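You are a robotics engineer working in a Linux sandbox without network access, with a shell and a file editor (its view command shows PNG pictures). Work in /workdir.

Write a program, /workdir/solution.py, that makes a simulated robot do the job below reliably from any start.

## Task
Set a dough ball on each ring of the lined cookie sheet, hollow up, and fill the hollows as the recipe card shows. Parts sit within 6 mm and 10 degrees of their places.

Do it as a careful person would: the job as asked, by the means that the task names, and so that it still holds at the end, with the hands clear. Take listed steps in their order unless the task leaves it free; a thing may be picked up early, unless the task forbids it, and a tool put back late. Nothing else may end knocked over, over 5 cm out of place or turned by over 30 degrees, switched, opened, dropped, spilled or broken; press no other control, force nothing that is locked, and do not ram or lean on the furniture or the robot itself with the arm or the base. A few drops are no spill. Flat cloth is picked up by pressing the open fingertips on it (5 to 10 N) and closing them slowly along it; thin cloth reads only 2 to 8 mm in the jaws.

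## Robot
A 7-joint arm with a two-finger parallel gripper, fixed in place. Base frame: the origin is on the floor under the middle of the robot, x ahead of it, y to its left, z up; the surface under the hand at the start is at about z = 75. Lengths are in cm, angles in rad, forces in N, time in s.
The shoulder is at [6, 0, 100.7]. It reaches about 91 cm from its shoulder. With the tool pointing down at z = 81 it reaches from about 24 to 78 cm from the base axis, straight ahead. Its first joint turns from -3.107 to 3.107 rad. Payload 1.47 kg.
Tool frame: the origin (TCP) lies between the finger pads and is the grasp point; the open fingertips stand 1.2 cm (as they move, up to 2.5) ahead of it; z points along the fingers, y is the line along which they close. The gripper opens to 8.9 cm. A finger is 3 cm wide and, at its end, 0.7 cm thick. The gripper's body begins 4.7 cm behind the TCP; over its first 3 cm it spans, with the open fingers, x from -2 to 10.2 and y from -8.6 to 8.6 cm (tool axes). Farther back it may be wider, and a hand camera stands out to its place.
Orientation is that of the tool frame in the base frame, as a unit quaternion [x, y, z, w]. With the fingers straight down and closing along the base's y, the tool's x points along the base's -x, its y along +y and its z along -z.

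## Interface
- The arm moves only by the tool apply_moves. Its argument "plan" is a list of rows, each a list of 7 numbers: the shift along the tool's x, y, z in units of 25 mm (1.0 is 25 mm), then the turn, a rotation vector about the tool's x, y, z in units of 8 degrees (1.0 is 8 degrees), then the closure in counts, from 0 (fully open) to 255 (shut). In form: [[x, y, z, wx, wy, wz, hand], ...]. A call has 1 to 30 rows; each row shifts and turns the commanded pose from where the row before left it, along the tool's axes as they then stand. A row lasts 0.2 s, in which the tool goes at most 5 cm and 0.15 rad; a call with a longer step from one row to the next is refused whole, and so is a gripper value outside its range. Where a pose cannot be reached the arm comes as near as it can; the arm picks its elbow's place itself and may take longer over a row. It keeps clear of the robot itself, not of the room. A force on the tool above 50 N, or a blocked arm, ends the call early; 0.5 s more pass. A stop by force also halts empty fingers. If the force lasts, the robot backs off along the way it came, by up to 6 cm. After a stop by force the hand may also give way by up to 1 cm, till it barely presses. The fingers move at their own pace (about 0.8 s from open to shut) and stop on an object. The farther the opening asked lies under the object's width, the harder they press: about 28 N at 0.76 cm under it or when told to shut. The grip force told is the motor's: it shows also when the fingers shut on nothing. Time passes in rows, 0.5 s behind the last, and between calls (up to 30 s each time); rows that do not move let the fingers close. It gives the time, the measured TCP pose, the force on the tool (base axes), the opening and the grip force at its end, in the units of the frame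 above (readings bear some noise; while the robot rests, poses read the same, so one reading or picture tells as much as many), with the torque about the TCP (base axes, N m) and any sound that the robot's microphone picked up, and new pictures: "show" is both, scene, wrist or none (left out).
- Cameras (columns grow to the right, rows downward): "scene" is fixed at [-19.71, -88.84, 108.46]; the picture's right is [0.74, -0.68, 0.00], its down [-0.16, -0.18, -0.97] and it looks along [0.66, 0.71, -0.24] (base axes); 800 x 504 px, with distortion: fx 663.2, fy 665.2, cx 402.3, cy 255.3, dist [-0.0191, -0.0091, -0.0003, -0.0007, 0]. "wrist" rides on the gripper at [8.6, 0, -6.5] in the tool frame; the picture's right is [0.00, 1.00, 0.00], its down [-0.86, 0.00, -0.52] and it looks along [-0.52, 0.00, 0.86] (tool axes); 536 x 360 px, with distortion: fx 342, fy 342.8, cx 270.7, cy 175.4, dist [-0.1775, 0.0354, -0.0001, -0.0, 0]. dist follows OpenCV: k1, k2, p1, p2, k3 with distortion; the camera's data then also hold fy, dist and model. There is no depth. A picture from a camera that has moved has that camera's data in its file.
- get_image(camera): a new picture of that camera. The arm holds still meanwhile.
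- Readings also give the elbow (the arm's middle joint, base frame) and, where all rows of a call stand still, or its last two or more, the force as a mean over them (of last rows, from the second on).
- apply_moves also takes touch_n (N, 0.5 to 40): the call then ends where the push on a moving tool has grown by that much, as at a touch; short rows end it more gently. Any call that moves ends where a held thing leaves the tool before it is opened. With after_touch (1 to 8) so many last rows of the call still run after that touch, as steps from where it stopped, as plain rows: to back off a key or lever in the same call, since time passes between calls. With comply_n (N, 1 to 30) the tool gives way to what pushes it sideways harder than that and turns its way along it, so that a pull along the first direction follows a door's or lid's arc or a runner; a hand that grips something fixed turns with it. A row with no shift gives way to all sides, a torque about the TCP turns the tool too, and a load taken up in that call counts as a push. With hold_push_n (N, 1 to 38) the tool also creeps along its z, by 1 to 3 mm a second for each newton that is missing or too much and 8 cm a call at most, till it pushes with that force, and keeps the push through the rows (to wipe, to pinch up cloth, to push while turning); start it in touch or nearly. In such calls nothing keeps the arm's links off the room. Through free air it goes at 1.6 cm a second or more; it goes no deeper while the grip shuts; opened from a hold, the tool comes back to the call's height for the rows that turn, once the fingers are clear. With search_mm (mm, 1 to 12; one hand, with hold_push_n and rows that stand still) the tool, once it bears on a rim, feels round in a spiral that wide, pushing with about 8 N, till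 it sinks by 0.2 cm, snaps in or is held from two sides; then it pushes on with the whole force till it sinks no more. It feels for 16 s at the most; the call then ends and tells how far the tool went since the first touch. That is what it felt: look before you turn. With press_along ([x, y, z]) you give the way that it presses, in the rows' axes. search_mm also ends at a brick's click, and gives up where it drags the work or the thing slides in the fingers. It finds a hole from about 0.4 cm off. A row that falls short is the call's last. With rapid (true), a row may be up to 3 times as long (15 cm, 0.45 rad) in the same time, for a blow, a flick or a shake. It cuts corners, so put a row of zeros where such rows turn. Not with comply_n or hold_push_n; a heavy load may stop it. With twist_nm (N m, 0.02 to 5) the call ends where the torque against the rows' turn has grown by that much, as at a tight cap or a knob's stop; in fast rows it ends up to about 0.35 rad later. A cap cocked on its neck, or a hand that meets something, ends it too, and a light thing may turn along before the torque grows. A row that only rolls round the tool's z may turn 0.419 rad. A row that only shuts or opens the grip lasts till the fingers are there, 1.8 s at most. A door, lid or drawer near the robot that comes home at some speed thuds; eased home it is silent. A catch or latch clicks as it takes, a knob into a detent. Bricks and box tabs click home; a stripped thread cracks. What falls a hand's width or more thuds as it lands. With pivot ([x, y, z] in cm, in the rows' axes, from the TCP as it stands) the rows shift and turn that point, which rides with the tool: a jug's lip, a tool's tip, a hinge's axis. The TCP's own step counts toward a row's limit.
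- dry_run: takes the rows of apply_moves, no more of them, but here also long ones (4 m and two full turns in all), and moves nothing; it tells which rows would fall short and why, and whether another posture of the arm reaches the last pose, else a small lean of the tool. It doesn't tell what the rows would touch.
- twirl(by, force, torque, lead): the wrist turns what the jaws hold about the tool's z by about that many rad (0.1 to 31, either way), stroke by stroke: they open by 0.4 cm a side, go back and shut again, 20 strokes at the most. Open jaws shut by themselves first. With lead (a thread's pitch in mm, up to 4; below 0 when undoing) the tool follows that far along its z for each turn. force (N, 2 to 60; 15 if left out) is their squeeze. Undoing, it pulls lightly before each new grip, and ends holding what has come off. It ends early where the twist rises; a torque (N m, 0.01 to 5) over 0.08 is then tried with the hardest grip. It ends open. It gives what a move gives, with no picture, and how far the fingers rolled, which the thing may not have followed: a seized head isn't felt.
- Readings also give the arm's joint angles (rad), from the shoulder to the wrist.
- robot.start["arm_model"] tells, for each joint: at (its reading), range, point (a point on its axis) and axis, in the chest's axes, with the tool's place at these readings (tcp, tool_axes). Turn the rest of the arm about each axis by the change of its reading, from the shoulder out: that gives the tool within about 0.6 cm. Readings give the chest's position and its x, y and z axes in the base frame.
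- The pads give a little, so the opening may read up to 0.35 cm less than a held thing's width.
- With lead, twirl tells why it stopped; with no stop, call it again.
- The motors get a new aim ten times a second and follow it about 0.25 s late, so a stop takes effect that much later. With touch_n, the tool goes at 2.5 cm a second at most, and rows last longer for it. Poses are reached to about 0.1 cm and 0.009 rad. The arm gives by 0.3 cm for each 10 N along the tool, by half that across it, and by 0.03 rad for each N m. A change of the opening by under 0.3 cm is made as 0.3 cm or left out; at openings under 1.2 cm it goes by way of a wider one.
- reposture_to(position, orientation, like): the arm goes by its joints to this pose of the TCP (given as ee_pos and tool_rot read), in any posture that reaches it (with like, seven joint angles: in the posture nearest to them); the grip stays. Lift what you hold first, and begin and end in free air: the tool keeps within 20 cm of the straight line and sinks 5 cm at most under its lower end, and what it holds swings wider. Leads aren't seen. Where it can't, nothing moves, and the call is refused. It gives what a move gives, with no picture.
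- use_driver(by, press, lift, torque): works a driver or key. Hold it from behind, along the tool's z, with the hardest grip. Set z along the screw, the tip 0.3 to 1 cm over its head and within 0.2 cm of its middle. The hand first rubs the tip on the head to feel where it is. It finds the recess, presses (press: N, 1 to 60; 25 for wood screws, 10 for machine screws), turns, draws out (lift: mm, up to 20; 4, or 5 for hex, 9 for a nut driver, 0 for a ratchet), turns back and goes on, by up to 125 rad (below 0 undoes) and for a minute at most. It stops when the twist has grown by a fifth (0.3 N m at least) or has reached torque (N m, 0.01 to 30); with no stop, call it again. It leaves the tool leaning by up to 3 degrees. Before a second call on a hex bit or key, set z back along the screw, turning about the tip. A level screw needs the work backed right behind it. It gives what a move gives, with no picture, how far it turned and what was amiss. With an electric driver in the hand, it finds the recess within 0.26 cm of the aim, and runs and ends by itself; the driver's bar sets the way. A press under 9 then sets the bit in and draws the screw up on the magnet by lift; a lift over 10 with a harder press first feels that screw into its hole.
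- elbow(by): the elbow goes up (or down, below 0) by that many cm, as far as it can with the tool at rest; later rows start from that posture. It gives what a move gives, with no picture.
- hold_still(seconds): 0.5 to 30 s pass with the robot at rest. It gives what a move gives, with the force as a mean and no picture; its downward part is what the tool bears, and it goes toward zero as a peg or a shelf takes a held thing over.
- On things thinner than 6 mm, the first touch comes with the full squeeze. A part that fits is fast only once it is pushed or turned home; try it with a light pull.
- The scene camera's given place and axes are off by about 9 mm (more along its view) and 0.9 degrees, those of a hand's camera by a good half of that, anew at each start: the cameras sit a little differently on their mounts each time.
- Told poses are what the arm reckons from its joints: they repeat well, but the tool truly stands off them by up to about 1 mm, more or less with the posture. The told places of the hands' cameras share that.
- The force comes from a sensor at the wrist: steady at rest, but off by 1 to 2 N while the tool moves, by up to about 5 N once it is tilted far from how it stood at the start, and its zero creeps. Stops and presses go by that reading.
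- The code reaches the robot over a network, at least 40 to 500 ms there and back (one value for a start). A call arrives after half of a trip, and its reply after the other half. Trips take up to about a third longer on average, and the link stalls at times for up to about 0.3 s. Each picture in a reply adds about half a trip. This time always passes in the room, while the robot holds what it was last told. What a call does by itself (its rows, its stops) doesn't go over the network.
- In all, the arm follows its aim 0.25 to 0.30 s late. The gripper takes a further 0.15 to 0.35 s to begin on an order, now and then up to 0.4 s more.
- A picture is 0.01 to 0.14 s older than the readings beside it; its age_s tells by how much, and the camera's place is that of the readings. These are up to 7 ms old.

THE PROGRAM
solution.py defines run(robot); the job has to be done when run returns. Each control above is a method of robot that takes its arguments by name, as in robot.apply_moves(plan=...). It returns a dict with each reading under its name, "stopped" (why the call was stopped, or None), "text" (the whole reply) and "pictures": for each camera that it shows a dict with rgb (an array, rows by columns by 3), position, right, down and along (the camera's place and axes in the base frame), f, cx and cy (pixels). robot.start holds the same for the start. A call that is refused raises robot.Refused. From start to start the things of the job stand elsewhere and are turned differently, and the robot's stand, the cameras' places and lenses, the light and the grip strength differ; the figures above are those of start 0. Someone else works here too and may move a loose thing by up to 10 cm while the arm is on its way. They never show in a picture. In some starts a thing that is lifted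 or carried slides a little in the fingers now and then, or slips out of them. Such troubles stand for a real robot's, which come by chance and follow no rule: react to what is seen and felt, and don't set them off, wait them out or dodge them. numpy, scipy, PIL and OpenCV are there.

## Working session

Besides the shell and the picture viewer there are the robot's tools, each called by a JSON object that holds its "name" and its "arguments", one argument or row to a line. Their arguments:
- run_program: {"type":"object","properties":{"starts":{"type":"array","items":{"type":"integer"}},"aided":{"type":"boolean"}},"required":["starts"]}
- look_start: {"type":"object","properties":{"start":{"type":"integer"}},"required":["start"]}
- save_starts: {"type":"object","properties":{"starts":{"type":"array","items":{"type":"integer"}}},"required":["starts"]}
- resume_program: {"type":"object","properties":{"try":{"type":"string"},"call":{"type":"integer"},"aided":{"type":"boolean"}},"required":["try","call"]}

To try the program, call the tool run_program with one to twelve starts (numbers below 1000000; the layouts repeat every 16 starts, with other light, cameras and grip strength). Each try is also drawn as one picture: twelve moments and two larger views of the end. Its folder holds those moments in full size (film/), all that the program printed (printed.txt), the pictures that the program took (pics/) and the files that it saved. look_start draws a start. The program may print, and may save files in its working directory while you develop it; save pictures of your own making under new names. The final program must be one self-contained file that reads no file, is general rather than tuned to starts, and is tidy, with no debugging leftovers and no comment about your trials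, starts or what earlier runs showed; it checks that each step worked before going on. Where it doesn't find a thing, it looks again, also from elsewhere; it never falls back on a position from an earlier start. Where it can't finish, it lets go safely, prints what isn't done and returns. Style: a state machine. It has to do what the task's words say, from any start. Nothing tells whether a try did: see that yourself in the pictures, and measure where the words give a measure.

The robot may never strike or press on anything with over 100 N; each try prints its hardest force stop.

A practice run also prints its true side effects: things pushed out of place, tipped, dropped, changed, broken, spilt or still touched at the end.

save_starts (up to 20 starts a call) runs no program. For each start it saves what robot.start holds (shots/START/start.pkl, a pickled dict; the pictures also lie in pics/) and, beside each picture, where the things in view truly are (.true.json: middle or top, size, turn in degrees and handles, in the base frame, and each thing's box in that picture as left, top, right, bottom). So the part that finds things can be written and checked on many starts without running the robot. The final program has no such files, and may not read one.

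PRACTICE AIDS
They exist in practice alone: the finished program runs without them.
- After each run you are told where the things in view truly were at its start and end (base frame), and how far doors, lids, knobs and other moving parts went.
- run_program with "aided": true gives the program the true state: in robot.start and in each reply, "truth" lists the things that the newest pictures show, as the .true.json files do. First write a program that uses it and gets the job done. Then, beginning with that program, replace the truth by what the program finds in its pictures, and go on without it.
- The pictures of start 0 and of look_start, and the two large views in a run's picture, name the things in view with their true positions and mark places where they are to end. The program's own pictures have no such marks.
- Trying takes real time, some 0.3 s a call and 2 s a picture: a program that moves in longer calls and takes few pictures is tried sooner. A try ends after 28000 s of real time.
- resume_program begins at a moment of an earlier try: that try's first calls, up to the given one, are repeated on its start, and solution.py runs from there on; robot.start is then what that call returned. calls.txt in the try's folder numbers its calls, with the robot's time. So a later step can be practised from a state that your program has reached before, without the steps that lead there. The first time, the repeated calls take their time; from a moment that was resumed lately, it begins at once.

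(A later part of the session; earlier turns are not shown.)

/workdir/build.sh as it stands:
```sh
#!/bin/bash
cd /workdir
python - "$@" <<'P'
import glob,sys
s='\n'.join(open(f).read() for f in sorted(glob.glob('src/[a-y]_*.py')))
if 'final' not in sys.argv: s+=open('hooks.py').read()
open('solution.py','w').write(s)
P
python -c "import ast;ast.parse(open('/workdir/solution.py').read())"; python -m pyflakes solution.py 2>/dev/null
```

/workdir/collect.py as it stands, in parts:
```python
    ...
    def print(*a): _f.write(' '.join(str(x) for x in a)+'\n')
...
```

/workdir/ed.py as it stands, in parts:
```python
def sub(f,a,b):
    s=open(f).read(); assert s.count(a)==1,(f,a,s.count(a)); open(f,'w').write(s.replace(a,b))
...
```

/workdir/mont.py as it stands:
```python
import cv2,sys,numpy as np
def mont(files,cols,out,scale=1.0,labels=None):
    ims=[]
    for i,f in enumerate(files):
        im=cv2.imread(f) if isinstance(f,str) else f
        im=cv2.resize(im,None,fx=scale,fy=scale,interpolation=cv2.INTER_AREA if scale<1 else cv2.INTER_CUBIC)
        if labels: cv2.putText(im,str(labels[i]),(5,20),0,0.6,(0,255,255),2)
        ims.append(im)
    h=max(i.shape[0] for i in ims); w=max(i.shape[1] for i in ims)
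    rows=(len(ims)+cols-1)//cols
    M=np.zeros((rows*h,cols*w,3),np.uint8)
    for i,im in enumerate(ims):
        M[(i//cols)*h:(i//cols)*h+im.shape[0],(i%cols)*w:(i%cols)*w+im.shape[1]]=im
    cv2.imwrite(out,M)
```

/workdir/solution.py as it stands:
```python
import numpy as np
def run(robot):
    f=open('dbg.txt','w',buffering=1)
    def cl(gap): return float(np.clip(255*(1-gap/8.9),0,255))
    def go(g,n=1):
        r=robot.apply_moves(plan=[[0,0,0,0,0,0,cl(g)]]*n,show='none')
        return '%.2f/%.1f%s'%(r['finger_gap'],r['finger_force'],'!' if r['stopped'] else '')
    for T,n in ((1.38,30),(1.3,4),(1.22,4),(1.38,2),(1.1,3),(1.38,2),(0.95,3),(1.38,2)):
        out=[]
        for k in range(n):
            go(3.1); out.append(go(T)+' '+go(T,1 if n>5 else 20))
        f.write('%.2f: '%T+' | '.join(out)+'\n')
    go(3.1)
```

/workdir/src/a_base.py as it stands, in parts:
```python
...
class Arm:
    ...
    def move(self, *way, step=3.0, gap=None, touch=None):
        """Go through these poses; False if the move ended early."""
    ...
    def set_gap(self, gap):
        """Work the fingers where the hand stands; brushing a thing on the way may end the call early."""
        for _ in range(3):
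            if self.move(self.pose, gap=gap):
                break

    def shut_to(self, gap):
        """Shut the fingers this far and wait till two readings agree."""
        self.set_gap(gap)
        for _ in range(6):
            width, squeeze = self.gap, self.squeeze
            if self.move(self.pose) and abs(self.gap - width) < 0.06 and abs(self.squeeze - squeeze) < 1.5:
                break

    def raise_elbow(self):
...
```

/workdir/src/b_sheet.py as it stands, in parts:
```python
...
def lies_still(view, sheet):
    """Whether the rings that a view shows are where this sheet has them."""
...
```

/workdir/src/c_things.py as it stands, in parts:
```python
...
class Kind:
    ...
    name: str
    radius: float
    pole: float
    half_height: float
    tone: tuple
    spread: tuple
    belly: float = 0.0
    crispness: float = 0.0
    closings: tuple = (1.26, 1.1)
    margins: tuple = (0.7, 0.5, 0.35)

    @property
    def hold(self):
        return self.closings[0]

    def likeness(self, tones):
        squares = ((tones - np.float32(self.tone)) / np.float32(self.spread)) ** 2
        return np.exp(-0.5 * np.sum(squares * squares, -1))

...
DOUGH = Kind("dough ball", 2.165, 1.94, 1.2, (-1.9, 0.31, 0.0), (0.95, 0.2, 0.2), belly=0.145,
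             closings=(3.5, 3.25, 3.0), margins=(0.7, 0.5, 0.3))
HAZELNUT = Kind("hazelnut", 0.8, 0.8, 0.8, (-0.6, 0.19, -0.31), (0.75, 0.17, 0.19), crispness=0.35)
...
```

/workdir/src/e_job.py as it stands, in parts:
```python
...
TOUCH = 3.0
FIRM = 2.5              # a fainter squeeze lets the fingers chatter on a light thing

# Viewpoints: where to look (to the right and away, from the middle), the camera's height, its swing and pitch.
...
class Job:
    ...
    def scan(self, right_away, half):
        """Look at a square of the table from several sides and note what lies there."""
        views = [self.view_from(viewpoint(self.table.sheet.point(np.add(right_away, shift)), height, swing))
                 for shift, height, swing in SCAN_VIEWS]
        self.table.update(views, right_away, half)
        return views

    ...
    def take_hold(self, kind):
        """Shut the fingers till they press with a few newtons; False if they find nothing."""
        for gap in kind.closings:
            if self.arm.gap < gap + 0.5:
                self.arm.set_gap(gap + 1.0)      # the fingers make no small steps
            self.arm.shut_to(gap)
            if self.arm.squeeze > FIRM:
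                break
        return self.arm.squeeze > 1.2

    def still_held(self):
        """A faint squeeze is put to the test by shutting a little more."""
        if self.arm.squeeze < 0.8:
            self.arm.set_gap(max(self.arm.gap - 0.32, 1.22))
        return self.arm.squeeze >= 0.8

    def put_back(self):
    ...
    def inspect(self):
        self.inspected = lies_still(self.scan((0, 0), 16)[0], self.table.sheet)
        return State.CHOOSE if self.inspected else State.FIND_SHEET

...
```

View /workdir/runs/020_start6/film.png

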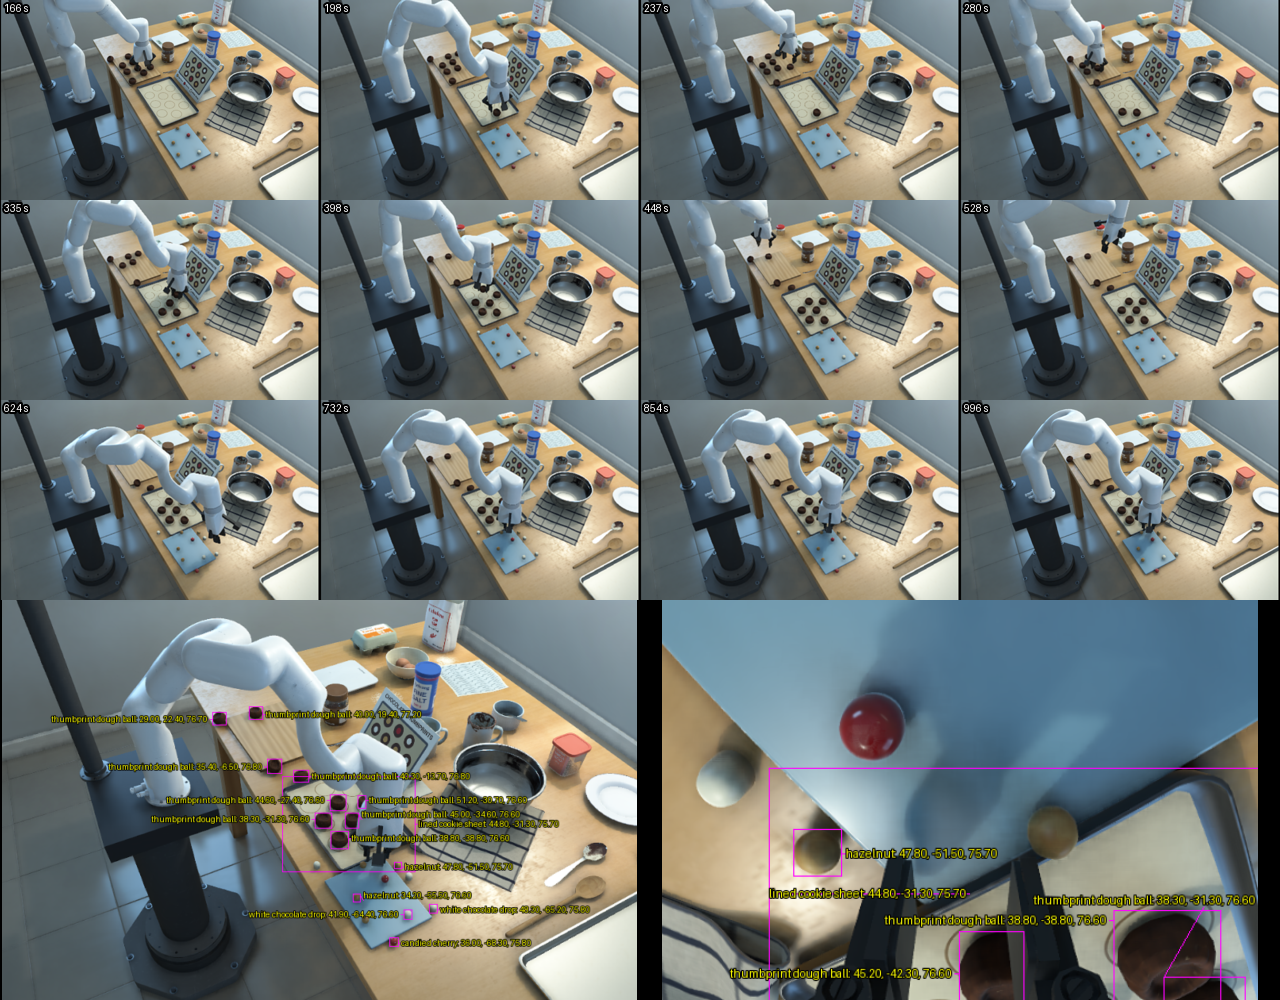

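```bash
cd /workdir && awk '/t=3[6-9][0-9] |t=4[0-9][0-9] /{p=1} /t=5[0-9][0-9] /{p=0} p' runs/013_start6/dbg.txt | cut -c1-220; ls runs/020_start6 runs/020_start6/film
```

```text
#158 t=362 CARRY -> SET_DOWN (0.1s)  | swing -5.18 lean 0.00 gap 5.7 offs [0.   0.   1.78] cost 0.01
     #159 apply 1 ee [ 37.81 -24.82  82.3 ] F [0.4, -0.1, -0.2] gap 3.67 sq 6.0  
     #160 apply 10 ee [ 37.81 -24.83  79.43] F [0.3, -0.1, 0.4] gap 3.67 sq 5.9  
     #161 apply 10 ee [ 37.76 -24.81  78.46] F [0.4, 0.0, -0.1] gap 3.67 sq 6.5  
     #162 apply 1 ee [ 37.76 -24.82  78.47] F [0.3, -0.2, 0.2] gap 5.72 sq 0.0  
     #163 apply 4 ee [ 37.8  -24.86  80.97] F [0.4, -0.1, 0.0] gap 5.72 sq 0.0  
#163 t=373 SET_DOWN -> CHECK (0.0s) 
#165 t=375 CHECK -> CHOOSE (0.0s) dough ball [ 37.74 -24.78  76.6 ] uv [-0.08 -6.48] tilt 0 goal [-0.  -6.4] off 0.11 err [-0.16  0.22  0.  ] tilt 0
#167 t=380 APPROACH -> GRASP (0.1s) dough ball [33.52 11.98 77.2 ] uv [-36.84 -10.72] tilt 0 goal [-3.7 -0. ] off 34.83 err [-0.18 -0.02  0.  ] tilt 0 | swing -5.90 lean 0.00 gap 5.7 offs [0.   0.   1.78] cost 0.00
     #168 apply 5 ee [33.59 11.94 82.17] F [0.3, -0.2, 0.2] gap 5.72 sq 0.0  
     #169 apply 16 ee [33.58 11.98 78.92] F [0.4, -0.2, 0.2] gap 5.72 sq 0.2  
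     #170 apply 1 ee [33.58 11.99 79.01] F [0.4, 0.0, 0.6] gap 3.67 sq 6.1  
     #171 apply 1 ee [33.58 11.99 79.01] F [0.3, -0.1, 0.5] gap 3.67 sq 6.1  
#171 t=390 GRASP -> CARRY (0.0s) 
     #172 apply 6 ee [33.59 12.02 82.27] F [0.5, -0.2, -0.5] gap 3.67 sq 5.9  
     #173 apply 20 ee [ 44.26 -21.15  82.18] F [0.2, 0.1, -0.1] gap 3.67 sq 6.5  
#174 t=397 CARRY -> SET_DOWN (0.1s)  | swing -5.02 lean 0.00 gap 5.7 offs [0.   0.   1.78] cost 0.00
     #175 apply 1 ee [ 44.26 -21.12  82.18] F [0.4, 0.0, -0.3] gap 3.67 sq 6.2  
     #176 apply 10 ee [ 44.28 -21.15  79.4 ] F [0.4, -0.1, -0.3] gap 3.67 sq 6.0  
     #177 apply 10 ee [ 44.29 -21.17  78.42] F [0.1, 0.0, -0.2] gap 3.67 sq 6.2  
     #178 apply 1 ee [ 44.28 -21.17  78.43] F [0.3, 0.0, 0.1] gap 5.72 sq 0.0  
     #179 apply 4 ee [ 44.3  -21.17  80.91] F [0.2, 0.1, -0.1] gap 5.72 sq 0.1  
#179 t=408 SET_DOWN -> CHECK (0.0s) 
#181 t=410 CHECK -> CHOOSE (0.0s) dough ball [ 44.2  -21.17  76.6 ] uv [-3.7  -0.03] tilt 0 goal [-3.7 -0. ] off 0.03 err [-0.1   0.13  0.  ] tilt 0
#183 t=415 APPROACH -> GRASP (0.1s) dough ball [46.91 19.17 77.2 ] uv [-44.04   2.67] tilt 0 goal [-7.4 -6.4] off 37.75 err [-0.19 -0.03  0.  ] tilt 0 | swing -5.90 lean 0.00 gap 5.7 offs [0.   0.   1.78] cost 0.00
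     #184 apply 5 ee [46.88 19.16 82.14] F [0.2, -0.1, -0.3] gap 5.72 sq 0.0  
     #185 apply 16 ee [46.88 19.15 78.99] F [0.2, -0.1, 0.1] gap 5.72 sq 0.0  
     #186 apply 1 ee [46.89 19.15 79.03] F [-0.2, -0.4, 2.7] gap 3.71 sq 6.1  
     #187 apply 1 ee [46.89 19.16 79.03] F [-0.1, -0.3, 2.7] gap 3.67 sq 5.6  
#187 t=426 GRASP -> CARRY (0.0s) 
     #188 apply 6 ee [46.88 19.19 82.27] F [0.3, -0.2, -0.4] gap 3.67 sq 5.5  
     #189 apply 21 ee [ 37.78 -17.51  82.31] F [0.3, -0.1, -0.3] gap 3.67 sq 5.4  
#190 t=433 CARRY -> SET_DOWN (0.1s)  | swing -5.34 lean 0.00 gap 5.7 offs [0.   0.   1.78] cost 0.02
     #191 apply 1 ee [ 37.78 -17.47  82.3 ] F [0.3, -0.1, -0.1] gap 3.67 sq 5.5  
     #192 apply 10 ee [ 37.76 -17.47  79.38] F [0.3, -0.1, -0.2] gap 3.67 sq 5.7  
     #193 apply 10 ee [ 37.8  -17.5   78.45] F [0.2, -0.1, 0.3] gap 3.67 sq 6.1 stopped in row 10: the force on the tool changed by as much as was ask 
     #194 apply 1 ee [ 37.8  -17.5   78.45] F [0.3, -0.2, 0.1] gap 5.76 sq 0.0  
     #195 apply 4 ee [ 37.73 -17.46  80.89] F [0.3, -0.1, 0.1] gap 5.76 sq 0.0  
#195 t=444 SET_DOWN -> CHECK (0.0s) 
#197 t=446 CHECK -> CHOOSE (0.0s) dough ball [ 37.84 -17.42  76.6 ] uv [-7.44 -6.39] tilt 0 goal [-7.4 -6.4] off 0.05 err [-0.16  0.18  0.  ] tilt 0
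#199 t=451 APPROACH -> GRASP (0.1s) dough ball [40.14 19.13 77.2 ] uv [-43.99  -4.1 ] tilt 0 goal [-7.4  6.4] off 38.07 err [-0.16  0.03  0.  ] tilt 0 | swing -5.90 lean 0.00 gap 5.7 offs [0.   0.   1.78] cost 0.00
     #200 apply 5 ee [40.2  19.09 82.13] F [0.4, 0.0, 0.2] gap 5.76 sq 0.0  
     #201 apply 16 ee [40.2  19.13 78.9 ] F [0.2, -0.1, 0.1] gap 5.76 sq 0.1  
     #202 apply 1 ee [40.22 19.12 78.99] F [0.7, 1.1, 2.7] gap 3.67 sq 6.7  
     #203 apply 1 ee [40.21 19.11 78.99] F [0.6, 1.1, 2.7] gap 3.67 sq 6.8  
#203 t=462 GRASP -> CARRY (0.0s) 
     #204 apply 6 ee [40.17 19.12 82.26] F [0.2, -0.1, -0.3] gap 3.67 sq 6.5  
     #205 apply 26 ee [ 50.68 -17.45  82.17] F [0.3, -0.2, -0.1] gap 3.67 sq 5.9  
#206 t=470 CARRY -> SET_DOWN (0.1s)  | swing -5.50 lean 0.00 gap 5.7 offs [0.   0.   1.78] cost 0.02
     #207 apply 1 ee [ 50.64 -17.47  82.18] F [0.3, -0.2, -0.2] gap 3.67 sq 6.5  
     #208 apply 10 ee [ 50.59 -17.49  79.36] F [0.3, -0.1, -0.2] gap 3.67 sq 6.4  
     #209 apply 10 ee [ 50.63 -17.51  78.42] F [0.4, -0.1, -0.3] gap 3.67 sq 6.7  
     #210 apply 1 ee [ 50.63 -17.51  78.43] F [0.3, -0.1, 0.1] gap 5.72 sq 0.1  
     #211 apply 4 ee [ 50.58 -17.48  80.87] F [0.4, -0.1, 0.1] gap 5.72 sq 0.1  
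#211 t=481 SET_DOWN -> CHECK (0.0s) 
#213 t=483 CHECK -> CHOOSE (0.0s) dough ball [ 50.54 -17.5   76.6 ] uv [-7.37  6.31] tilt 0 goal [-7.4  6.4] off 0.10 err [-0.16  0.1   0.  ] tilt 0
#215 t=490 APPROACH -> GRASP (0.1s) dough ball [29.13 21.83 76.87] uv [-46.69 -15.11] tilt 36 goal [-11.1  -0. ] off 38.67 err [-0.07 -0.07  0.07] tilt 31 | swing -4.06 lean 0.00 gap 5.7 offs [0.   0.   1.78] cost 0.00
     #216 apply 5 ee [29.21 21.83 81.89] F [0.5, 0.0, 0.1] gap 5.72 sq 0.0  
     #217 apply 17 ee [29.17 21.83 78.63] F [0.4, -0.2, 0.1] gap 5.72 sq 0.0  
     #218 apply 1 ee [29.17 21.85 78.68] F [-0.5, -0.7, 2.9] gap 3.67 sq 5.6  
     #219 apply 1 ee [29.17 21.85 78.67] F [-0.2, -0.6, 2.8] gap 3.71 sq 6.7  
runs/020_start6:
calls.txt
dbg.txt
film
film.png
printed.txt
solution.py

runs/020_start6/film:
00_166s.png
01_198s.png
02_237s.png
03_280s.png
04_335s.png
05_398s.png
06_448s.png
07_528s.png
08_624s.png
09_732s.png
10_854s.png
11_996s.png
```

```bash
cd /workdir && python -c "
import cv2,numpy as np,glob
fs=sorted(glob.glob('runs/020_start6/film/*.png'))
ims=[cv2.imread(f) for f in fs[5:8]]
print(ims[0].shape)
o=np.hstack([cv2.resize(i[0:420,130:620],None,fx=0.9,fy=0.9) for i in ims]);cv2.imwrite('v.png',o)"; head -3 runs/020_start6/calls.txt; sed -n 160,200p runs/020_start6/calls.txt | tr '\n' ';'
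```

```text
(400, 640, 3)
1 1.0 s apply_moves
2 3.3 s reposture_to
3 5.0 s apply_moves
160 367.4 s apply_moves;161 370.4 s apply_moves;162 372.1 s apply_moves;163 373.8 s apply_moves;164 375.1 s apply_moves;165 375.6 s get_image;166 379.7 s apply_moves;167 380.1 s get_image;168 382.6 s apply_moves;169 386.8 s apply_moves;170 389.1 s apply_moves;171 390.3 s apply_moves;172 392.5 s apply_moves;173 397.5 s apply_moves;174 398.0 s get_image;175 399.4 s apply_moves;176 402.3 s apply_moves;177 405.2 s apply_moves;178 406.7 s apply_moves;179 408.4 s apply_moves;180 409.8 s apply_moves;181 410.2 s get_image;182 414.5 s apply_moves;183 414.9 s get_image;184 417.5 s apply_moves;185 421.7 s apply_moves;186 423.7 s apply_moves;187 425.2 s apply_moves;188 426.6 s apply_moves;189 431.9 s apply_moves;190 432.3 s get_image;191 433.6 s apply_moves;192 435.1 s apply_moves;193 438.0 s apply_moves;194 439.5 s apply_moves;195 441.3 s apply_moves;196 443.2 s apply_moves;197 443.6 s get_image;198 448.1 s apply_moves;199 448.5 s get_image;200 450.9 s apply_moves;
```

View /workdir/v.png

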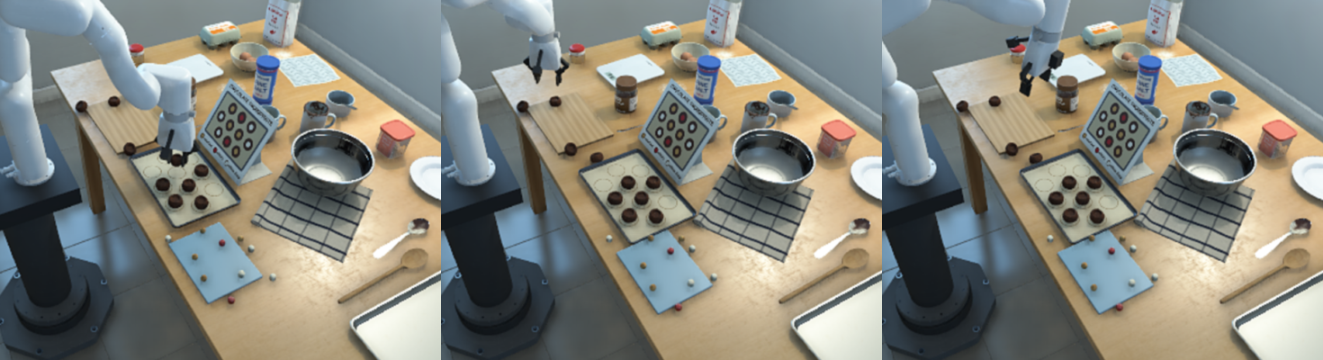

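```bash
cd /workdir && for n in 014 015 016 017 018 019; do for d in runs/${n}_*; do echo == $d; head -c 1500 $d/dbg.txt; echo; done; done; cat grasps.py; cat summ.py; cat ed.py; cat dev.py
```

```text
== runs/014_start6
clock: 175.3
ee_pos: [42.15, -0.13, 78.95]
tool_rot: [-0.651, 0.759, 0.0, 0.001]
contact_force: [0.1, 0.1, 0.1]
mean force: [-0.23, 0.02, 0.65]
torque: [0.01, 0.01, 0.01]
finger_gap: 3.96
finger_force: 3.4
joint angles: [0.229, 0.002, -0.232, 2.641, 0.005, 0.497, 1.716]
elbow: [11.3, -0.0, 130.0]
joints allow a turn about the tool's z of: [1.222, -4.712]
chest position: [0.01, -0.01, 100.71]
chest axes: [[1.0, 0.0, 0.0], [0.0, 1.0, 0.0], [0.0, 0.0, 1.0]]
stopped in row 1: the held thing left the tool; the commanded pose is now the measured one
direct (1.6 s): 3.96/3.4! 3.82/3.2 | 3.89/2.4 3.89/2.2 | 3.96/0.7! 4.75/1.2! | 3.82/3.0 3.82/2.7 | 3.85/2.1 3.85/2.1 | 3.85/2.2 3.85/2.2 | 3.82/2.5 3.82/2.2 | 3.89/2.3 3.89/1.5 | 3.74/3.1 3.74/2.9 | 3.74/4.0 3.74/2.6 | 3.74/3.1 3.74/3.0 | 3.85/2.4 3.85/1.7 | 3.85/1.6 3.85/2.3 | 3.74/3.0 3.74/2.6
two (3.1 s): 3.89/2.4 3.89/2.2 | 3.67/16.5 3.92/4.2! | 3.85/2.2 3.85/2.5 | 3.85/2.3 3.85/1.7 | 3.85/2.1 3.85/2.5 | 3.96/0.9! 4.07/0.9! | 3.82/2.9 3.82/2.6 | 3.85/2.6 3.85/2.3 | 3.85/2.1 3.85/1.8 | 3.85/2.1 3.85/2.1 | 3.85/2.3 3.85/2.1 | 3.85/2.1 3.85/2.4 | 3.89/2.7! 3.89/1.5! | 3.85/1.6 3.85/2.6
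steps (2.8 s): 4.75/0.1! 3.89/2.9 | 3.96/0.8! 3.89/1.6! | 3.82/3.7 3.82/3.2 | 3.74/2.6 3.82/2.7 | 3.92/1.9! 3.96/2.4! | 3.89/2.9! 3.89/1.1 | 3.85/2.2 3.85/1.8 | 3.92/1.5! 3.82/3.5 | 3.67/12.8 3.92/2.1! | 3.67/14.1 3.92/1.5! | 3.85/2.3 3.85/2.7 | 3.92/1.5! 3.96/2.7 | 3.71/2.8 3.71/3.2 | 3.92/1.8! 4.03/5.8
ramp (3.6 s): 4.61/1.0! 3.89/2.0 | 3.71/3.5 3.74/3
== runs/015_start5
['stopped', 'text', 'every row is in reach', 'pictures']

== runs/016_start5
['stopped', 'text', 'taken', 'pictures']taken
3.95/2.0 then 2.3 s 4.00/2.0 None
3.95/2.0 then 2.2 s 3.95/1.7 None
3.92/2.5 then 2.3 s 3.92/2.7 None
3.95/1.7 then 2.3 s 3.95/2.0 None
3.95/2.2 then 2.3 s 3.95/1.9 None
4.00/1.7 then 2.4 s 3.95/1.6 None

== runs/017_start5
5.7 still: .. X. .. .. .. .. .. .. X. .. X. .. X. .X .. X. X. XX X. XX
7.5 still: .. .. .. X. X. X. X. .. .. X. X. .. X. .. .. X. .. .. X. ..
5.7 moving: X. .. .. .. .. .. X. X. X. X. .. X. X. .. .. X. .. X. X. ..
7.5 moving: .. .. X. X. X. X. .. .. .. .. X. .. .. X. .. .. X. .. .. X.

== runs/018_start6
two-step: 3.96/2.2!! 3.67/4.4! L | 3.92/1.2 3.64/3.0!! L | 3.89/0.8 3.67/2.2!!! L | 3.96/0.7 3.64/2.1!! L | 3.92/0.2 3.64/2.8!!!!! L | 3.92/0.5 3.64/2.8!!! L | 3.92/0.4 3.56/3.0! L | 3.92/0.1 3.64/2.9!!! L | 3.92/0.4 3.64/2.5! L | 3.92/0.4 3.60/3.2!!!! L | 3.92/1.2 3.49/4.5 L | 3.89/0.9 3.49/4.4 L | 3.92/1.0 3.64/2.4! L | 3.92/0.6 3.64/2.7!!! L | 3.92/0.0 3.64/2.6 L | 3.92/0.1 3.53/4.9 L | 3.92/1.3 3.60/2.9! L | 3.92/0.8 3.64/2.5!! L | 3.92/0.5 3.64/2.5!!!!! L | 3.92/0.4 3.64/2.7!!!! L
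light: 3.82/1.5 L | 3.67/2.1 L | 3.85/1.2! L | 3.74/1.9 L | 3.67/2.1 L | 3.85/1.2! L | 3.74/1.8 L | 3.67/2.2 L | 3.67/1.7 L | 3.67/1.8 L | 3.67/2.3 L | 3.67/2.1 L | 3.85/1.3!! L | 3.74/1.9 L | 3.85/0.6! L | 3.85/0.9! L | 3.74/1.5 L | 3.82/1.7!! L | 3.74/1.1 L | 3.67/2.1 L
direct: 3.64/2.8!! L | 3.64/3.2 L | 3.60/2.4!! L | 3.56/3.3!! L | 3.56/3.2!!! L | 3.64/2.5 L | 3.64/2.9 L | 3.64/2.4 L | 3.64/2.9 L | 3.56/3.2!!!! L | 3.64/2.9 L | 3.64/2.8 L | 3.64/2.7 L | 3.64/2.6 L | 3.64/2.7 L | 3.64/2.6 L | 3.64/2.6 L | 3.64/2.3 L | 3.56/3.2!! L | 3.60/2.9!!! L

== runs/019_start5
two-step: 3.95/1.8 3.67/5.5 L | 3.95/1.9 3.75/4.6 L | 3.95/2.4 3.67/5.4 L | 3.89/1.7 3.67/5.3 L | 3.95/1.8 3.67/3.3!! L | 3.92/1.0 3.61/3.1!! L | 3.92/1.3 3.56/4.0 L | 3.89/1.1 3.61/2.8 L | 3.92/1.2 3.56/3.3 L | 3.92/1.3 3.64/2.3 L | 3.95/1.1 3.61/3.5 L | 3.92/1.1 3.67/2.4 L | 3.89/1.2 3.61/3.0 L | 3.95/0.7 3.61/3.6 L | 3.92/0.9 3.61/2.3 L | 3.95/1.6 3.61/3.6 L | 3.89/1.5 3.61/2.8 L | 3.92/0.8 3.56/3.0 L | 3.92/1.0 3.61/2.6 L | 3.92/0.8 3.56/3.5 L
light: 3.81/1.4!!! L | 3.81/1.0! L | 3.81/1.0! L | 3.72/1.9 L | 3.75/1.5 L | 3.81/0.9 L | 3.72/2.2 L | 3.72/1.9 L | 3.75/1.6 L | 3.75/1.3!! L | 3.75/1.6! L | 3.81/0.4!! L | 3.72/1.5 L | 3.75/1.5 L | 3.81/1.4 L | 3.75/1.7 L | 3.81/0.8 L | 3.75/1.2 L | 3.81/0.8 L | 3.72/2.2 L
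direct: 3.64/2.5!! L | 3.64/2.6 L | 3.64/2.6 L | 3.64/2.3 L | 3.64/2.7 L | 3.64/2.4 L | 3.64/3.4 L | 3.64/2.8 L | 3.64/2.8 L | 3.64/3.3 L | 3.64/3.1 L | 3.64/3.3 L | 3.64/2.7 L | 3.64/2.7 L | 3.64/3.0 L | 3.64/2.6 L | 3.64/3.1 L | 3.64/2.5 L | 3.64/2.7 L | 3.64/2.6 L

import sys,glob,re
for r in sorted(glob.glob('runs/%s_*'%sys.argv[1])):
    L=open(r+'/dbg.txt').read().splitlines(); out=[]
    kind=None
    for i,l in enumerate(L):
        m=re.search(r'APPROACH -> GRASP \S+ (\w)',l)
        if m: kind=m.group(1); st=i
        if 'GRASP -> CARRY' in l:
            g=re.search(r'gap (\S+) sq (\S+)',L[i-1]); n=sum('apply 1 ' in x for x in L[st:i])
            j=i+1; ev=''
            while j<len(L) and not re.search(r'CARRY -> (SET_DOWN|SEARCH)',L[j]):
                if 'left the tool' in L[j]: ev+='s'
                j+=1
            if j<len(L) and 'SEARCH' in L[j]: ev+='X'
            out.append('%s%s/%s%s%s'%(kind,g.group(1),g.group(2),'(%d)'%n if n>1 else '',':'+ev if ev else ''))
    print(r,' '.join(out))
import sys,glob,re
for r in sorted(glob.glob('runs/%s_*'%sys.argv[1])):
    L=open(r+'/dbg.txt').read().splitlines()
    print('==',r,L[-2],' '.join(re.findall(r'(?:SURVEY|GRASP|SEARCH|INSPECT|RECOVER).: \d+',L[-1])).replace("': ",':'))
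    for i,l in enumerate(L):
        odd=('left the tool' in l and 'apply 1 ' not in l) or re.search(r'-> (SEARCH|RECOVER|FIND_SHEET)|APPROACH -> (APPROACH|CHOOSE)|CARRY -> CARRY|CHOOSE -> SURVEY|Error|GRASP -> CHOOSE',l)
        m=re.search(r'CHECK.*off (\S+)',l)
        if odd or (m and float(m.group(1))>.3): print('  ',l.strip()[:int(sys.argv[2]) if len(sys.argv)>2 else 170])
        if re.search(r' (SURVEY|SEARCH|INSPECT) ->',l):
            ks=re.findall(r'([dhcw])\(',l); 
            c=[ks.count(k) for k in 'dhcw']
            if c!=[10,4,2,4]: print('  ',l[:32],'counts',c)
def sub(f,a,b):
    s=open(f).read(); assert s.count(a)==1,(f,a,s.count(a)); open(f,'w').write(s.replace(a,b))
A,B,C,D,E=['src/'+x+'.py' for x in ('a_base','b_sheet','c_things','d_plan','e_job')]
import glob,pickle,os,sys,time
for f in sorted(glob.glob('/workdir/src/[a-y]_*.py')): exec(compile(open(f).read(),f,'exec'))
from mont import mont
np.set_printoptions(suppress=True,precision=3,linewidth=200)
def runs(pat='runs/00[45]_*'): return sorted(glob.glob(pat))
def load(r):
    D=pickle.load(open(r+'/log.pkl','rb')); return D
def bgr(v): return np.ascontiguousarray(v.rgb[:,:,::-1]).astype(np.uint8)
def prep(r):
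    """recalibrated views of a collecting run"""
    D=load(r); c=r+'/cal.pkl'
    if not os.path.exists(c):
        sheet=Sheet(at_height(D['sheet'][0],LINER_Z),D['sheet'][1]); views=[View(d['pic'],D['mount'],d['gap']) for d in D['log'] if d['tag']=='cal']
        m=D['mount']
        for _ in range(2): sheet,m,w=calibrate(views,sheet,m)
        print('cal',r,w); pickle.dump((sheet.centre,sheet.facing,m),open(c,'wb'))
    c,f,m=pickle.load(open(c,'rb')); V={}
    for d in D['log']: V.setdefault(d['tag'],[]).append(View(d['pic'],m,d['gap']))
    lin=liner_colour(V['cal'][:2],Sheet(c,f))
    for vs in V.values():
        for v in vs: v.liner=lin.astype(np.float32)
    T={}
    for d in D['log']:
        for t in d['truth']: T[(t['name'],round(t['centre'][0]),round(t['centre'][1]))]=t
    T=list(T.values()); T=[t for i,t in enumerate(T) if all(apart(t['centre'],u['centre'])>.5 or t['name']!=u['name'] for u in T[:i])]
    return Sheet(c,f),V,T
def logviews(r):
    L=load(r)['log']
    for d in L: d['v']=View(d['pic'],L[-1]['mount'],d['gap'],L[-1]['liner'])
    return L
def crop(v,p,h=70):
    x,y=np.clip(v.project(np.array(p,float)),0,(535,359)).astype(int); return cv2.copyMakeBorder(bgr(v),h,h,h,h,0)[y:y+2*h,x:x+2*h].copy()
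```

```bash
cd /workdir && python - <<'P'
from ed import *
sub(C,"""    closings: tuple = (1.26, 1.1)
""","""    closings: tuple = (1.26, 1.1)
    squeeze: float = 2.5
""")
sub(C,"closings=(3.5, 3.25, 3.0), margins","closings=(3.85, 3.7, 3.5, 3.3, 3.1), squeeze=1.0, margins")
sub(E,"""FIRM = 2.5              # a fainter squeeze lets the fingers chatter on a light thing
""","""FAINT = 0.5             # empty fingers read less than this
""")
sub(A,'''        """Shut the fingers this far and wait till two readings agree."""
        self.set_gap(gap)
        for _ in range(6):
            width, squeeze = self.gap, self.squeeze
            if self.move(self.pose) and abs(self.gap - width) < 0.06 and abs(self.squeeze - squeeze) < 1.5:
                break
''','''        """Shut the fingers this far and wait till two readings agree; False if they do not come to rest."""
        self.set_gap(gap)
        for _ in range(10):
            width, squeeze = self.gap, self.squeeze
            if self.move(self.pose) and abs(self.gap - width) < 0.06 and abs(self.squeeze - squeeze) < 1.5:
                return True
        return False
''')
sub(E,'''        """Shut the fingers till they press with a few newtons; False if they find nothing."""
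        for gap in kind.closings:
            if self.arm.gap < gap + 0.5:
                self.arm.set_gap(gap + 1.0)      # the fingers make no small steps
            self.arm.shut_to(gap)
            if self.arm.squeeze > FIRM:
                break
        return self.arm.squeeze > 1.2

    def still_held(self):
        """A faint squeeze is put to the test by shutting a little more."""
        if self.arm.squeeze < 0.8:
            self.arm.set_gap(max(self.arm.gap - 0.32, 1.22))
        return self.arm.squeeze >= 0.8
''','''        """Shut the fingers till they press as hard as this kind needs; False if they get no steady hold."""
        arm, steady = self.arm, False
        for gap in kind.closings:
            if arm.gap < gap + 0.5:
                arm.set_gap(gap + 1.0)      # the fingers make no small steps
            steady = arm.shut_to(gap)
            if not steady or arm.squeeze > kind.squeeze:
                break
        return steady and arm.squeeze > 2 * FAINT

    def still_held(self):
        """A faint squeeze is read again, and then put to the test by shutting a little more."""
        arm = self.arm
        for _ in range(2):
            if arm.squeeze < FAINT:
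                arm.move(arm.pose)
        if arm.squeeze < FAINT:
            arm.shut_to(max(arm.gap - 0.32, 1.22))
        return arm.squeeze >= FAINT
''')
sub(E,'''        self.inspected = lies_still(self.scan((0, 0), 16)[0], self.table.sheet)
''','''        self.inspected = np.mean([lies_still(view, self.table.sheet) for view in self.scan((0, 0), 16)]) > 0.5
''')
P
./build.sh; wc -l solution.py
```

```text
1437 solution.py
```

{"name": "run_program", "arguments": {
  "starts": [5,6,8,9,2,12],
  "aided": true
}}

```text
start 5: the program ran to its end; ended at 726 s after 391 calls; force stops 0; side effects: none; picture: runs/021_start5/film.png
truly, at the start (base frame, cm): lined cookie sheet middle [48.1, 27.6, 75.7], turned -45.0 degrees; thumbprint dough ball middle [33.0, 51.3, 77.2], turned 21.0 degrees; thumbprint dough ball middle [19.8, 41.8, 77.2], turned 49.0 degrees; thumbprint dough ball middle [18.6, 54.3, 77.2], turned 136.0 degrees; thumbprint dough ball middle [24.5, 33.2, 77.2], turned -24.0 degrees; thumbprint dough ball middle [25.9, 57.4, 77.2], turned 149.0 degrees; thumbprint dough ball middle [25.3, 48.2, 77.2], turned -13.0 degrees; thumbprint dough ball middle [20.4, 63.7, 77.2], turned 29.0 degrees; thumbprint dough ball middle [31.7, 43.4, 77.2], turned 41.0 degrees; thumbprint dough ball middle [12.7, 58.6, 77.2], turned 114.0 degrees; hazelnut middle [52.2, 5.1, 75.8], turned 23.0 degrees; candied cherry middle [73.8, 1.8, 76.6], turned -38.0 degrees; white chocolate drop middle [63.0, 7.6, 76.6], turned 87.0 degrees; white chocolate drop middle [78.5, 8.3, 75.8], turned 123.0 degrees; hazelnut middle [64.1, 13.8, 76.6], turned -171.0 degrees; candied cherry middle [56.5, 9.4, 75.8], turned 165.0 degrees
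truly, at the end (base frame, cm): lined cookie sheet middle [48.1, 27.6, 75.7], turned -45.0 degrees; thumbprint dough ball middle [48.8, 17.8, 76.6], turned 4.0 degrees; thumbprint dough ball middle [47.6, 37.3, 76.6], turned -47.0 degrees; thumbprint dough ball middle [52.6, 32.2, 76.6], turned 26.0 degrees; thumbprint dough ball middle [45.5, 30.1, 76.6], turned 138.0 degrees; thumbprint dough ball middle [57.9, 27.0, 76.6], turned -56.0 degrees; thumbprint dough ball middle [43.5, 23.1, 76.6], turned 124.0 degrees; thumbprint dough ball middle [50.7, 25.0, 76.6], turned -11.0 degrees; thumbprint dough ball middle [38.3, 28.2, 76.6], turned -2.0 degrees; thumbprint dough ball middle [56.0, 19.9, 76.6], turned 48.0 degrees; thumbprint dough ball middle [40.2, 35.4, 76.6], turned 113.0 degrees; hazelnut middle [47.6, 37.3, 78.0], turned -62.0 degrees; candied cherry middle [52.7, 32.2, 78.0], turned -80.0 degrees; white chocolate drop middle [56.0, 19.8, 78.0], turned 88.0 degrees; white chocolate drop middle [57.9, 26.9, 78.0], turned 137.0 degrees; hazelnut middle [48.7, 17.8, 78.0], turned -173.0 degrees

start 6: the program ran to its end; ended at 999 s after 455 calls; force stops 0; side effects: none; picture: runs/021_start6/film.png
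truly, at the start (base frame, cm): lined cookie sheet middle [44.3, -25.0, 75.7], turned -90.0 degrees; thumbprint dough ball middle [29.2, 21.9, 76.9], turned -160.0 degrees; thumbprint dough ball middle [33.7, 12.0, 77.2], turned -41.0 degrees; thumbprint dough ball middle [33.9, 5.1, 77.2], turned 6.0 degrees; thumbprint dough ball middle [40.3, 19.1, 77.2], turned 53.0 degrees; thumbprint dough ball middle [33.5, -4.2, 77.2], turned -165.0 degrees; thumbprint dough ball middle [40.5, 12.2, 77.2], turned 147.0 degrees; thumbprint dough ball middle [40.8, 5.3, 77.2], turned -166.0 degrees; thumbprint dough ball middle [47.1, 19.2, 77.2], turned 100.0 degrees; thumbprint dough ball middle [47.4, -3.9, 77.2], turned 70.0 degrees; thumbprint dough ball middle [48.1, 3.2, 77.2], turned -70.0 degrees; hazelnut middle [33.8, -51.7, 76.6], turned 136.0 degrees; candied cherry middle [35.7, -66.1, 75.8], turned -152.0 degrees; white chocolate drop middle [48.3, -65.2, 75.8], turned -22.0 degrees; white chocolate drop middle [41.5, -61.4, 76.6], turned 13.0 degrees; hazelnut middle [47.8, -51.5, 75.7], turned -64.0 degrees
truly, at the end (base frame, cm): lined cookie sheet middle [44.3, -25.0, 75.7], turned -90.0 degrees; thumbprint dough ball middle [50.8, -17.6, 76.6], turned 58.0 degrees; thumbprint dough ball middle [50.8, -25.0, 76.6], turned -77.0 degrees; thumbprint dough ball middle [44.4, -13.7, 76.6], turned -2.0 degrees; thumbprint dough ball middle [44.4, -21.3, 76.6], turned 58.0 degrees; thumbprint dough ball middle [50.7, -32.3, 76.6], turned 161.0 degrees; thumbprint dough ball middle [38.0, -25.0, 76.6], turned 130.0 degrees; thumbprint dough ball middle [44.3, -28.8, 76.6], turned -162.0 degrees; thumbprint dough ball middle [37.9, -17.6, 76.6], turned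 75.0 degrees; thumbprint dough ball middle [44.3, -36.1, 76.6], turned 90.0 degrees; thumbprint dough ball middle [37.8, -32.4, 76.6], turned -75.0 degrees; hazelnut middle [44.3, -28.9, 78.0], turned 135.0 degrees; candied cherry middle [50.6, -24.9, 78.0], turned 158.0 degrees; white chocolate drop middle [50.8, -32.2, 78.0], turned -93.0 degrees; white chocolate drop middle [37.9, -17.6, 78.0], turned 10.0 degrees; hazelnut middle [51.0, -17.5, 77.9], turned -62.0 degrees

start 8: the program ran to its end; ended at 760 s after 393 calls; force stops 0; side effects: none; picture: runs/021_start8/film.png
truly, at the start (base frame, cm): lined cookie sheet middle [55.1, 27.6, 75.7], turned -45.0 degrees; thumbprint dough ball middle [10.4, 52.1, 76.5], turned -12.0 degrees; thumbprint dough ball middle [22.0, 46.7, 77.2], turned 2.0 degrees; thumbprint dough ball middle [45.2, 49.0, 76.8], turned -99.0 degrees; thumbprint dough ball middle [22.0, 56.5, 77.2], turned 96.0 degrees; thumbprint dough ball middle [25.2, 37.6, 76.8], turned -121.0 degrees; thumbprint dough ball middle [34.3, 60.8, 76.6], turned -125.0 degrees; thumbprint dough ball middle [33.0, 36.1, 77.2], turned -142.0 degrees; thumbprint dough ball middle [36.6, 41.8, 77.2], turned -29.0 degrees; thumbprint dough ball middle [36.6, 51.6, 77.2], turned 18.0 degrees; hazelnut middle [59.6, 7.3, 75.7], turned 49.0 degrees; candied cherry middle [65.8, -5.4, 75.8], turned 174.0 degrees; white chocolate drop middle [82.0, -7.1, 75.8], turned 32.0 degrees; white chocolate drop middle [77.7, 12.1, 75.8], turned 80.0 degrees; hazelnut middle [69.3, -7.9, 75.7], turned 5.0 degrees; candied cherry middle [73.8, 2.5, 76.6], turned -29.0 degrees
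truly, at the end (base frame, cm): lined cookie sheet middle [55.1, 27.6, 75.7], turned -45.0 degrees; thumbprint dough ball middle [47.2, 35.4, 76.6], turned -10.0 degrees; thumbprint dough ball middle [50.6, 23.0, 76.6], turned -23.0 degrees; thumbprint dough ball middle [55.9, 17.8, 76.6], turned 35.0 degrees; thumbprint dough ball middle [54.4, 37.4, 76.6], turned 154.0 degrees; thumbprint dough ball middle [59.8, 32.3, 76.6], turned -158.0 degrees; thumbprint dough ball middle [52.4, 30.2, 76.6], turned -158.0 degrees; thumbprint dough ball middle [64.9, 26.8, 76.6], turned 80.0 degrees; thumbprint dough ball middle [45.5, 28.4, 76.6], turned 163.0 degrees; thumbprint dough ball middle [63.0, 19.7, 76.6], turned -18.0 degrees; thumbprint dough ball middle [57.7, 25.0, 76.6], turned 17.0 degrees; hazelnut middle [54.2, 37.5, 77.9], turned 26.0 degrees; candied cherry middle [50.6, 23.1, 78.0], turned 176.0 degrees; white chocolate drop middle [62.8, 19.8, 78.0], turned 31.0 degrees; white chocolate drop middle [45.4, 28.2, 78.0], turned 95.0 degrees; hazelnut middle [52.2, 30.0, 77.9], turned 13.0 degrees

start 9: the program ran to its end; ended at 843 s after 431 calls; force stops 0; side effects: none; picture: runs/021_start9/film.png
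truly, at the start (base frame, cm): lined cookie sheet middle [43.5, -9.5, 75.7], turned -90.0 degrees; thumbprint dough ball middle [29.4, 36.0, 76.7], turned 78.0 degrees; thumbprint dough ball middle [30.2, 28.9, 76.9], turned 42.0 degrees; thumbprint dough ball middle [34.5, 17.4, 77.2], turned 166.0 degrees; thumbprint dough ball middle [39.9, 29.1, 77.2], turned -179.0 degrees; thumbprint dough ball middle [43.8, 37.3, 77.2], turned -147.0 degrees; thumbprint dough ball middle [48.2, 19.1, 77.2], turned -9.0 degrees; thumbprint dough ball middle [52.1, 27.4, 76.8], turned 103.0 degrees; thumbprint dough ball middle [52.1, 35.2, 76.8], turned 12.0 degrees; thumbprint dough ball middle [41.1, 14.7, 77.2], turned -74.0 degrees; thumbprint dough ball middle [47.9, 12.8, 77.2], turned -100.0 degrees; hazelnut middle [46.9, -37.6, 76.6], turned -88.0 degrees; candied cherry middle [30.3, -28.0, 75.8], turned 12.0 degrees; white chocolate drop middle [43.4, -27.9, 75.8], turned -162.0 degrees; white chocolate drop middle [36.5, -28.2, 75.8], turned -69.0 degrees; hazelnut middle [32.6, -50.8, 75.8], turned 34.0 degrees
truly, at the end (base frame, cm): lined cookie sheet middle [43.5, -9.5, 75.7], turned -90.0 degrees; thumbprint dough ball middle [43.5, 1.6, 76.6], turned -94.0 degrees; thumbprint dough ball middle [43.6, -5.8, 76.6], turned -162.0 degrees; thumbprint dough ball middle [43.5, -13.3, 76.6], turned 168.0 degrees; thumbprint dough ball middle [50.0, -9.5, 76.6], turned 49.0 degrees; thumbprint dough ball middle [50.0, -2.1, 76.6], turned 123.0 degrees; thumbprint dough ball middle [37.1, -16.9, 76.6], turned -30.0 degrees; thumbprint dough ball middle [37.3, -9.5, 76.6], turned -97.0 degrees; thumbprint dough ball middle [37.3, -2.1, 76.6], turned -165.0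 degrees; thumbprint dough ball middle [49.9, -17.0, 76.6], turned -108.0 degrees; thumbprint dough ball middle [43.5, -20.5, 76.6], turned -86.0 degrees; hazelnut middle [43.4, -13.2, 78.0], turned -89.0 degrees; candied cherry middle [50.0, -9.5, 78.0], turned -72.0 degrees; white chocolate drop middle [37.2, -2.2, 78.0], turned -169.0 degrees; white chocolate drop middle [43.5, -20.5, 78.0], turned -68.0 degrees; hazelnut middle [50.0, -2.2, 78.0], turned -12.0 degrees

start 2: the program ran to its end; ended at 808 s after 418 calls; force stops 0; side effects: none; picture: runs/021_start2/film.png
truly, at the start (base frame, cm): lined cookie sheet middle [48.1, 20.5, 75.7], turned -45.0 degrees; thumbprint dough ball middle [9.0, 44.1, 77.2], turned -132.0 degrees; thumbprint dough ball middle [14.9, 39.6, 77.2], turned 2.0 degrees; thumbprint dough ball middle [19.8, 34.8, 77.2], turned 49.0 degrees; thumbprint dough ball middle [11.7, 53.8, 76.7], turned -62.0 degrees; thumbprint dough ball middle [21.3, 26.5, 76.7], turned 130.0 degrees; thumbprint dough ball middle [19.8, 44.5, 77.2], turned -170.0 degrees; thumbprint dough ball middle [36.0, 38.7, 77.2], turned 0.0 degrees; thumbprint dough ball middle [23.2, 53.3, 77.2], turned -108.0 degrees; thumbprint dough ball middle [25.5, 38.5, 77.2], turned 57.0 degrees; thumbprint dough ball middle [30.6, 49.1, 76.9], turned -20.0 degrees; hazelnut middle [62.6, 4.3, 76.6], turned -122.0 degrees; candied cherry middle [75.7, -11.6, 75.8], turned 46.0 degrees; white chocolate drop middle [60.6, -4.7, 76.6], turned -45.0 degrees; white chocolate drop middle [76.3, -5.2, 76.6], turned 126.0 degrees; hazelnut middle [67.6, 1.8, 76.6], turned -117.0 degrees
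truly, at the end (base frame, cm): lined cookie sheet middle [48.1, 20.5, 75.7], turned -45.0 degrees; thumbprint dough ball middle [47.3, 30.2, 76.6], turned -172.0 degrees; thumbprint dough ball middle [45.4, 23.1, 76.6], turned 0.0 degrees; thumbprint dough ball middle [50.6, 17.9, 76.6], turned 49.0 degrees; thumbprint dough ball middle [40.2, 28.4, 76.6], turned -61.0 degrees; thumbprint dough ball middle [57.6, 19.6, 76.6], turned 82.0 degrees; thumbprint dough ball middle [52.6, 25.1, 76.6], turned 62.0 degrees; thumbprint dough ball middle [55.9, 12.7, 76.6], turned 17.0 degrees; thumbprint dough ball middle [38.3, 21.3, 76.6], turned -138.0 degrees; thumbprint dough ball middle [48.8, 10.8, 76.6], turned 40.0 degrees; thumbprint dough ball middle [43.7, 16.1, 76.6], turned 159.0 degrees; hazelnut middle [50.6, 17.9, 78.0], turned -130.0 degrees; candied cherry middle [43.7, 15.9, 78.0], turned 43.0 degrees; white chocolate drop middle [55.8, 12.6, 78.0], turned -41.0 degrees; white chocolate drop middle [38.3, 21.4, 78.0], turned 127.0 degrees; hazelnut middle [48.8, 10.7, 78.0], turned -117.0 degrees

start 12: the program ran to its end; ended at 773 s after 411 calls; force stops 0; side effects: none; picture: runs/021_start12/film.png
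truly, at the start (base frame, cm): lined cookie sheet middle [52.7, 25.9, 75.7], turned -45.0 degrees; thumbprint dough ball middle [17.1, 51.6, 77.2], turned -45.0 degrees; thumbprint dough ball middle [22.0, 46.7, 77.2], turned 2.0 degrees; thumbprint dough ball middle [25.5, 40.5, 77.2], turned -42.0 degrees; thumbprint dough ball middle [22.0, 56.5, 77.2], turned 96.0 degrees; thumbprint dough ball middle [28.4, 34.6, 76.8], turned 56.0 degrees; thumbprint dough ball middle [26.9, 51.6, 77.2], turned -170.0 degrees; thumbprint dough ball middle [31.8, 46.7, 77.2], turned -123.0 degrees; thumbprint dough ball middle [26.8, 61.4, 77.2], turned 33.0 degrees; thumbprint dough ball middle [36.6, 41.8, 77.2], turned -29.0 degrees; thumbprint dough ball middle [38.7, 55.1, 76.9], turned -93.0 degrees; hazelnut middle [77.4, 11.0, 75.8], turned 127.0 degrees; candied cherry middle [79.7, -4.7, 75.8], turned 158.0 degrees; white chocolate drop middle [74.6, 14.7, 75.8], turned -174.0 degrees; white chocolate drop middle [61.4, 7.1, 76.6], turned 160.0 degrees; hazelnut middle [58.7, 4.7, 76.6], turned -169.0 degrees
truly, at the end (base frame, cm): lined cookie sheet middle [52.7, 25.9, 75.7], turned -45.0 degrees; thumbprint dough ball middle [51.9, 35.7, 76.6], turned -76.0 degrees; thumbprint dough ball middle [50.0, 28.6, 76.6], turned 0.0 degrees; thumbprint dough ball middle [55.3, 23.4, 76.6], turned -44.0 degrees; thumbprint dough ball middle [42.9, 26.6, 76.6], turned 72.0 degrees; thumbprint dough ball middle [62.5, 25.4, 76.6], turned -10.0 degrees; thumbprint dough ball middle [57.1, 30.3, 76.6], turned 11.0 degrees; thumbprint dough ball middle [53.4, 16.2, 76.6], turned -138.0 degrees; thumbprint dough ball middle [44.7, 33.7, 76.6], turned 7.0 degrees; thumbprint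 dough ball middle [60.5, 18.2, 76.6], turned -19.0 degrees; thumbprint dough ball middle [48.3, 21.5, 76.6], turned 111.0 degrees; hazelnut middle [52.0, 35.7, 78.0], turned 151.0 degrees; candied cherry middle [57.0, 30.4, 78.0], turned -178.0 degrees; white chocolate drop middle [44.8, 33.7, 78.0], turned -168.0 degrees; white chocolate drop middle [62.4, 25.3, 78.0], turned -155.0 degrees; hazelnut middle [55.3, 23.3, 78.0], turned -163.0 degrees
```

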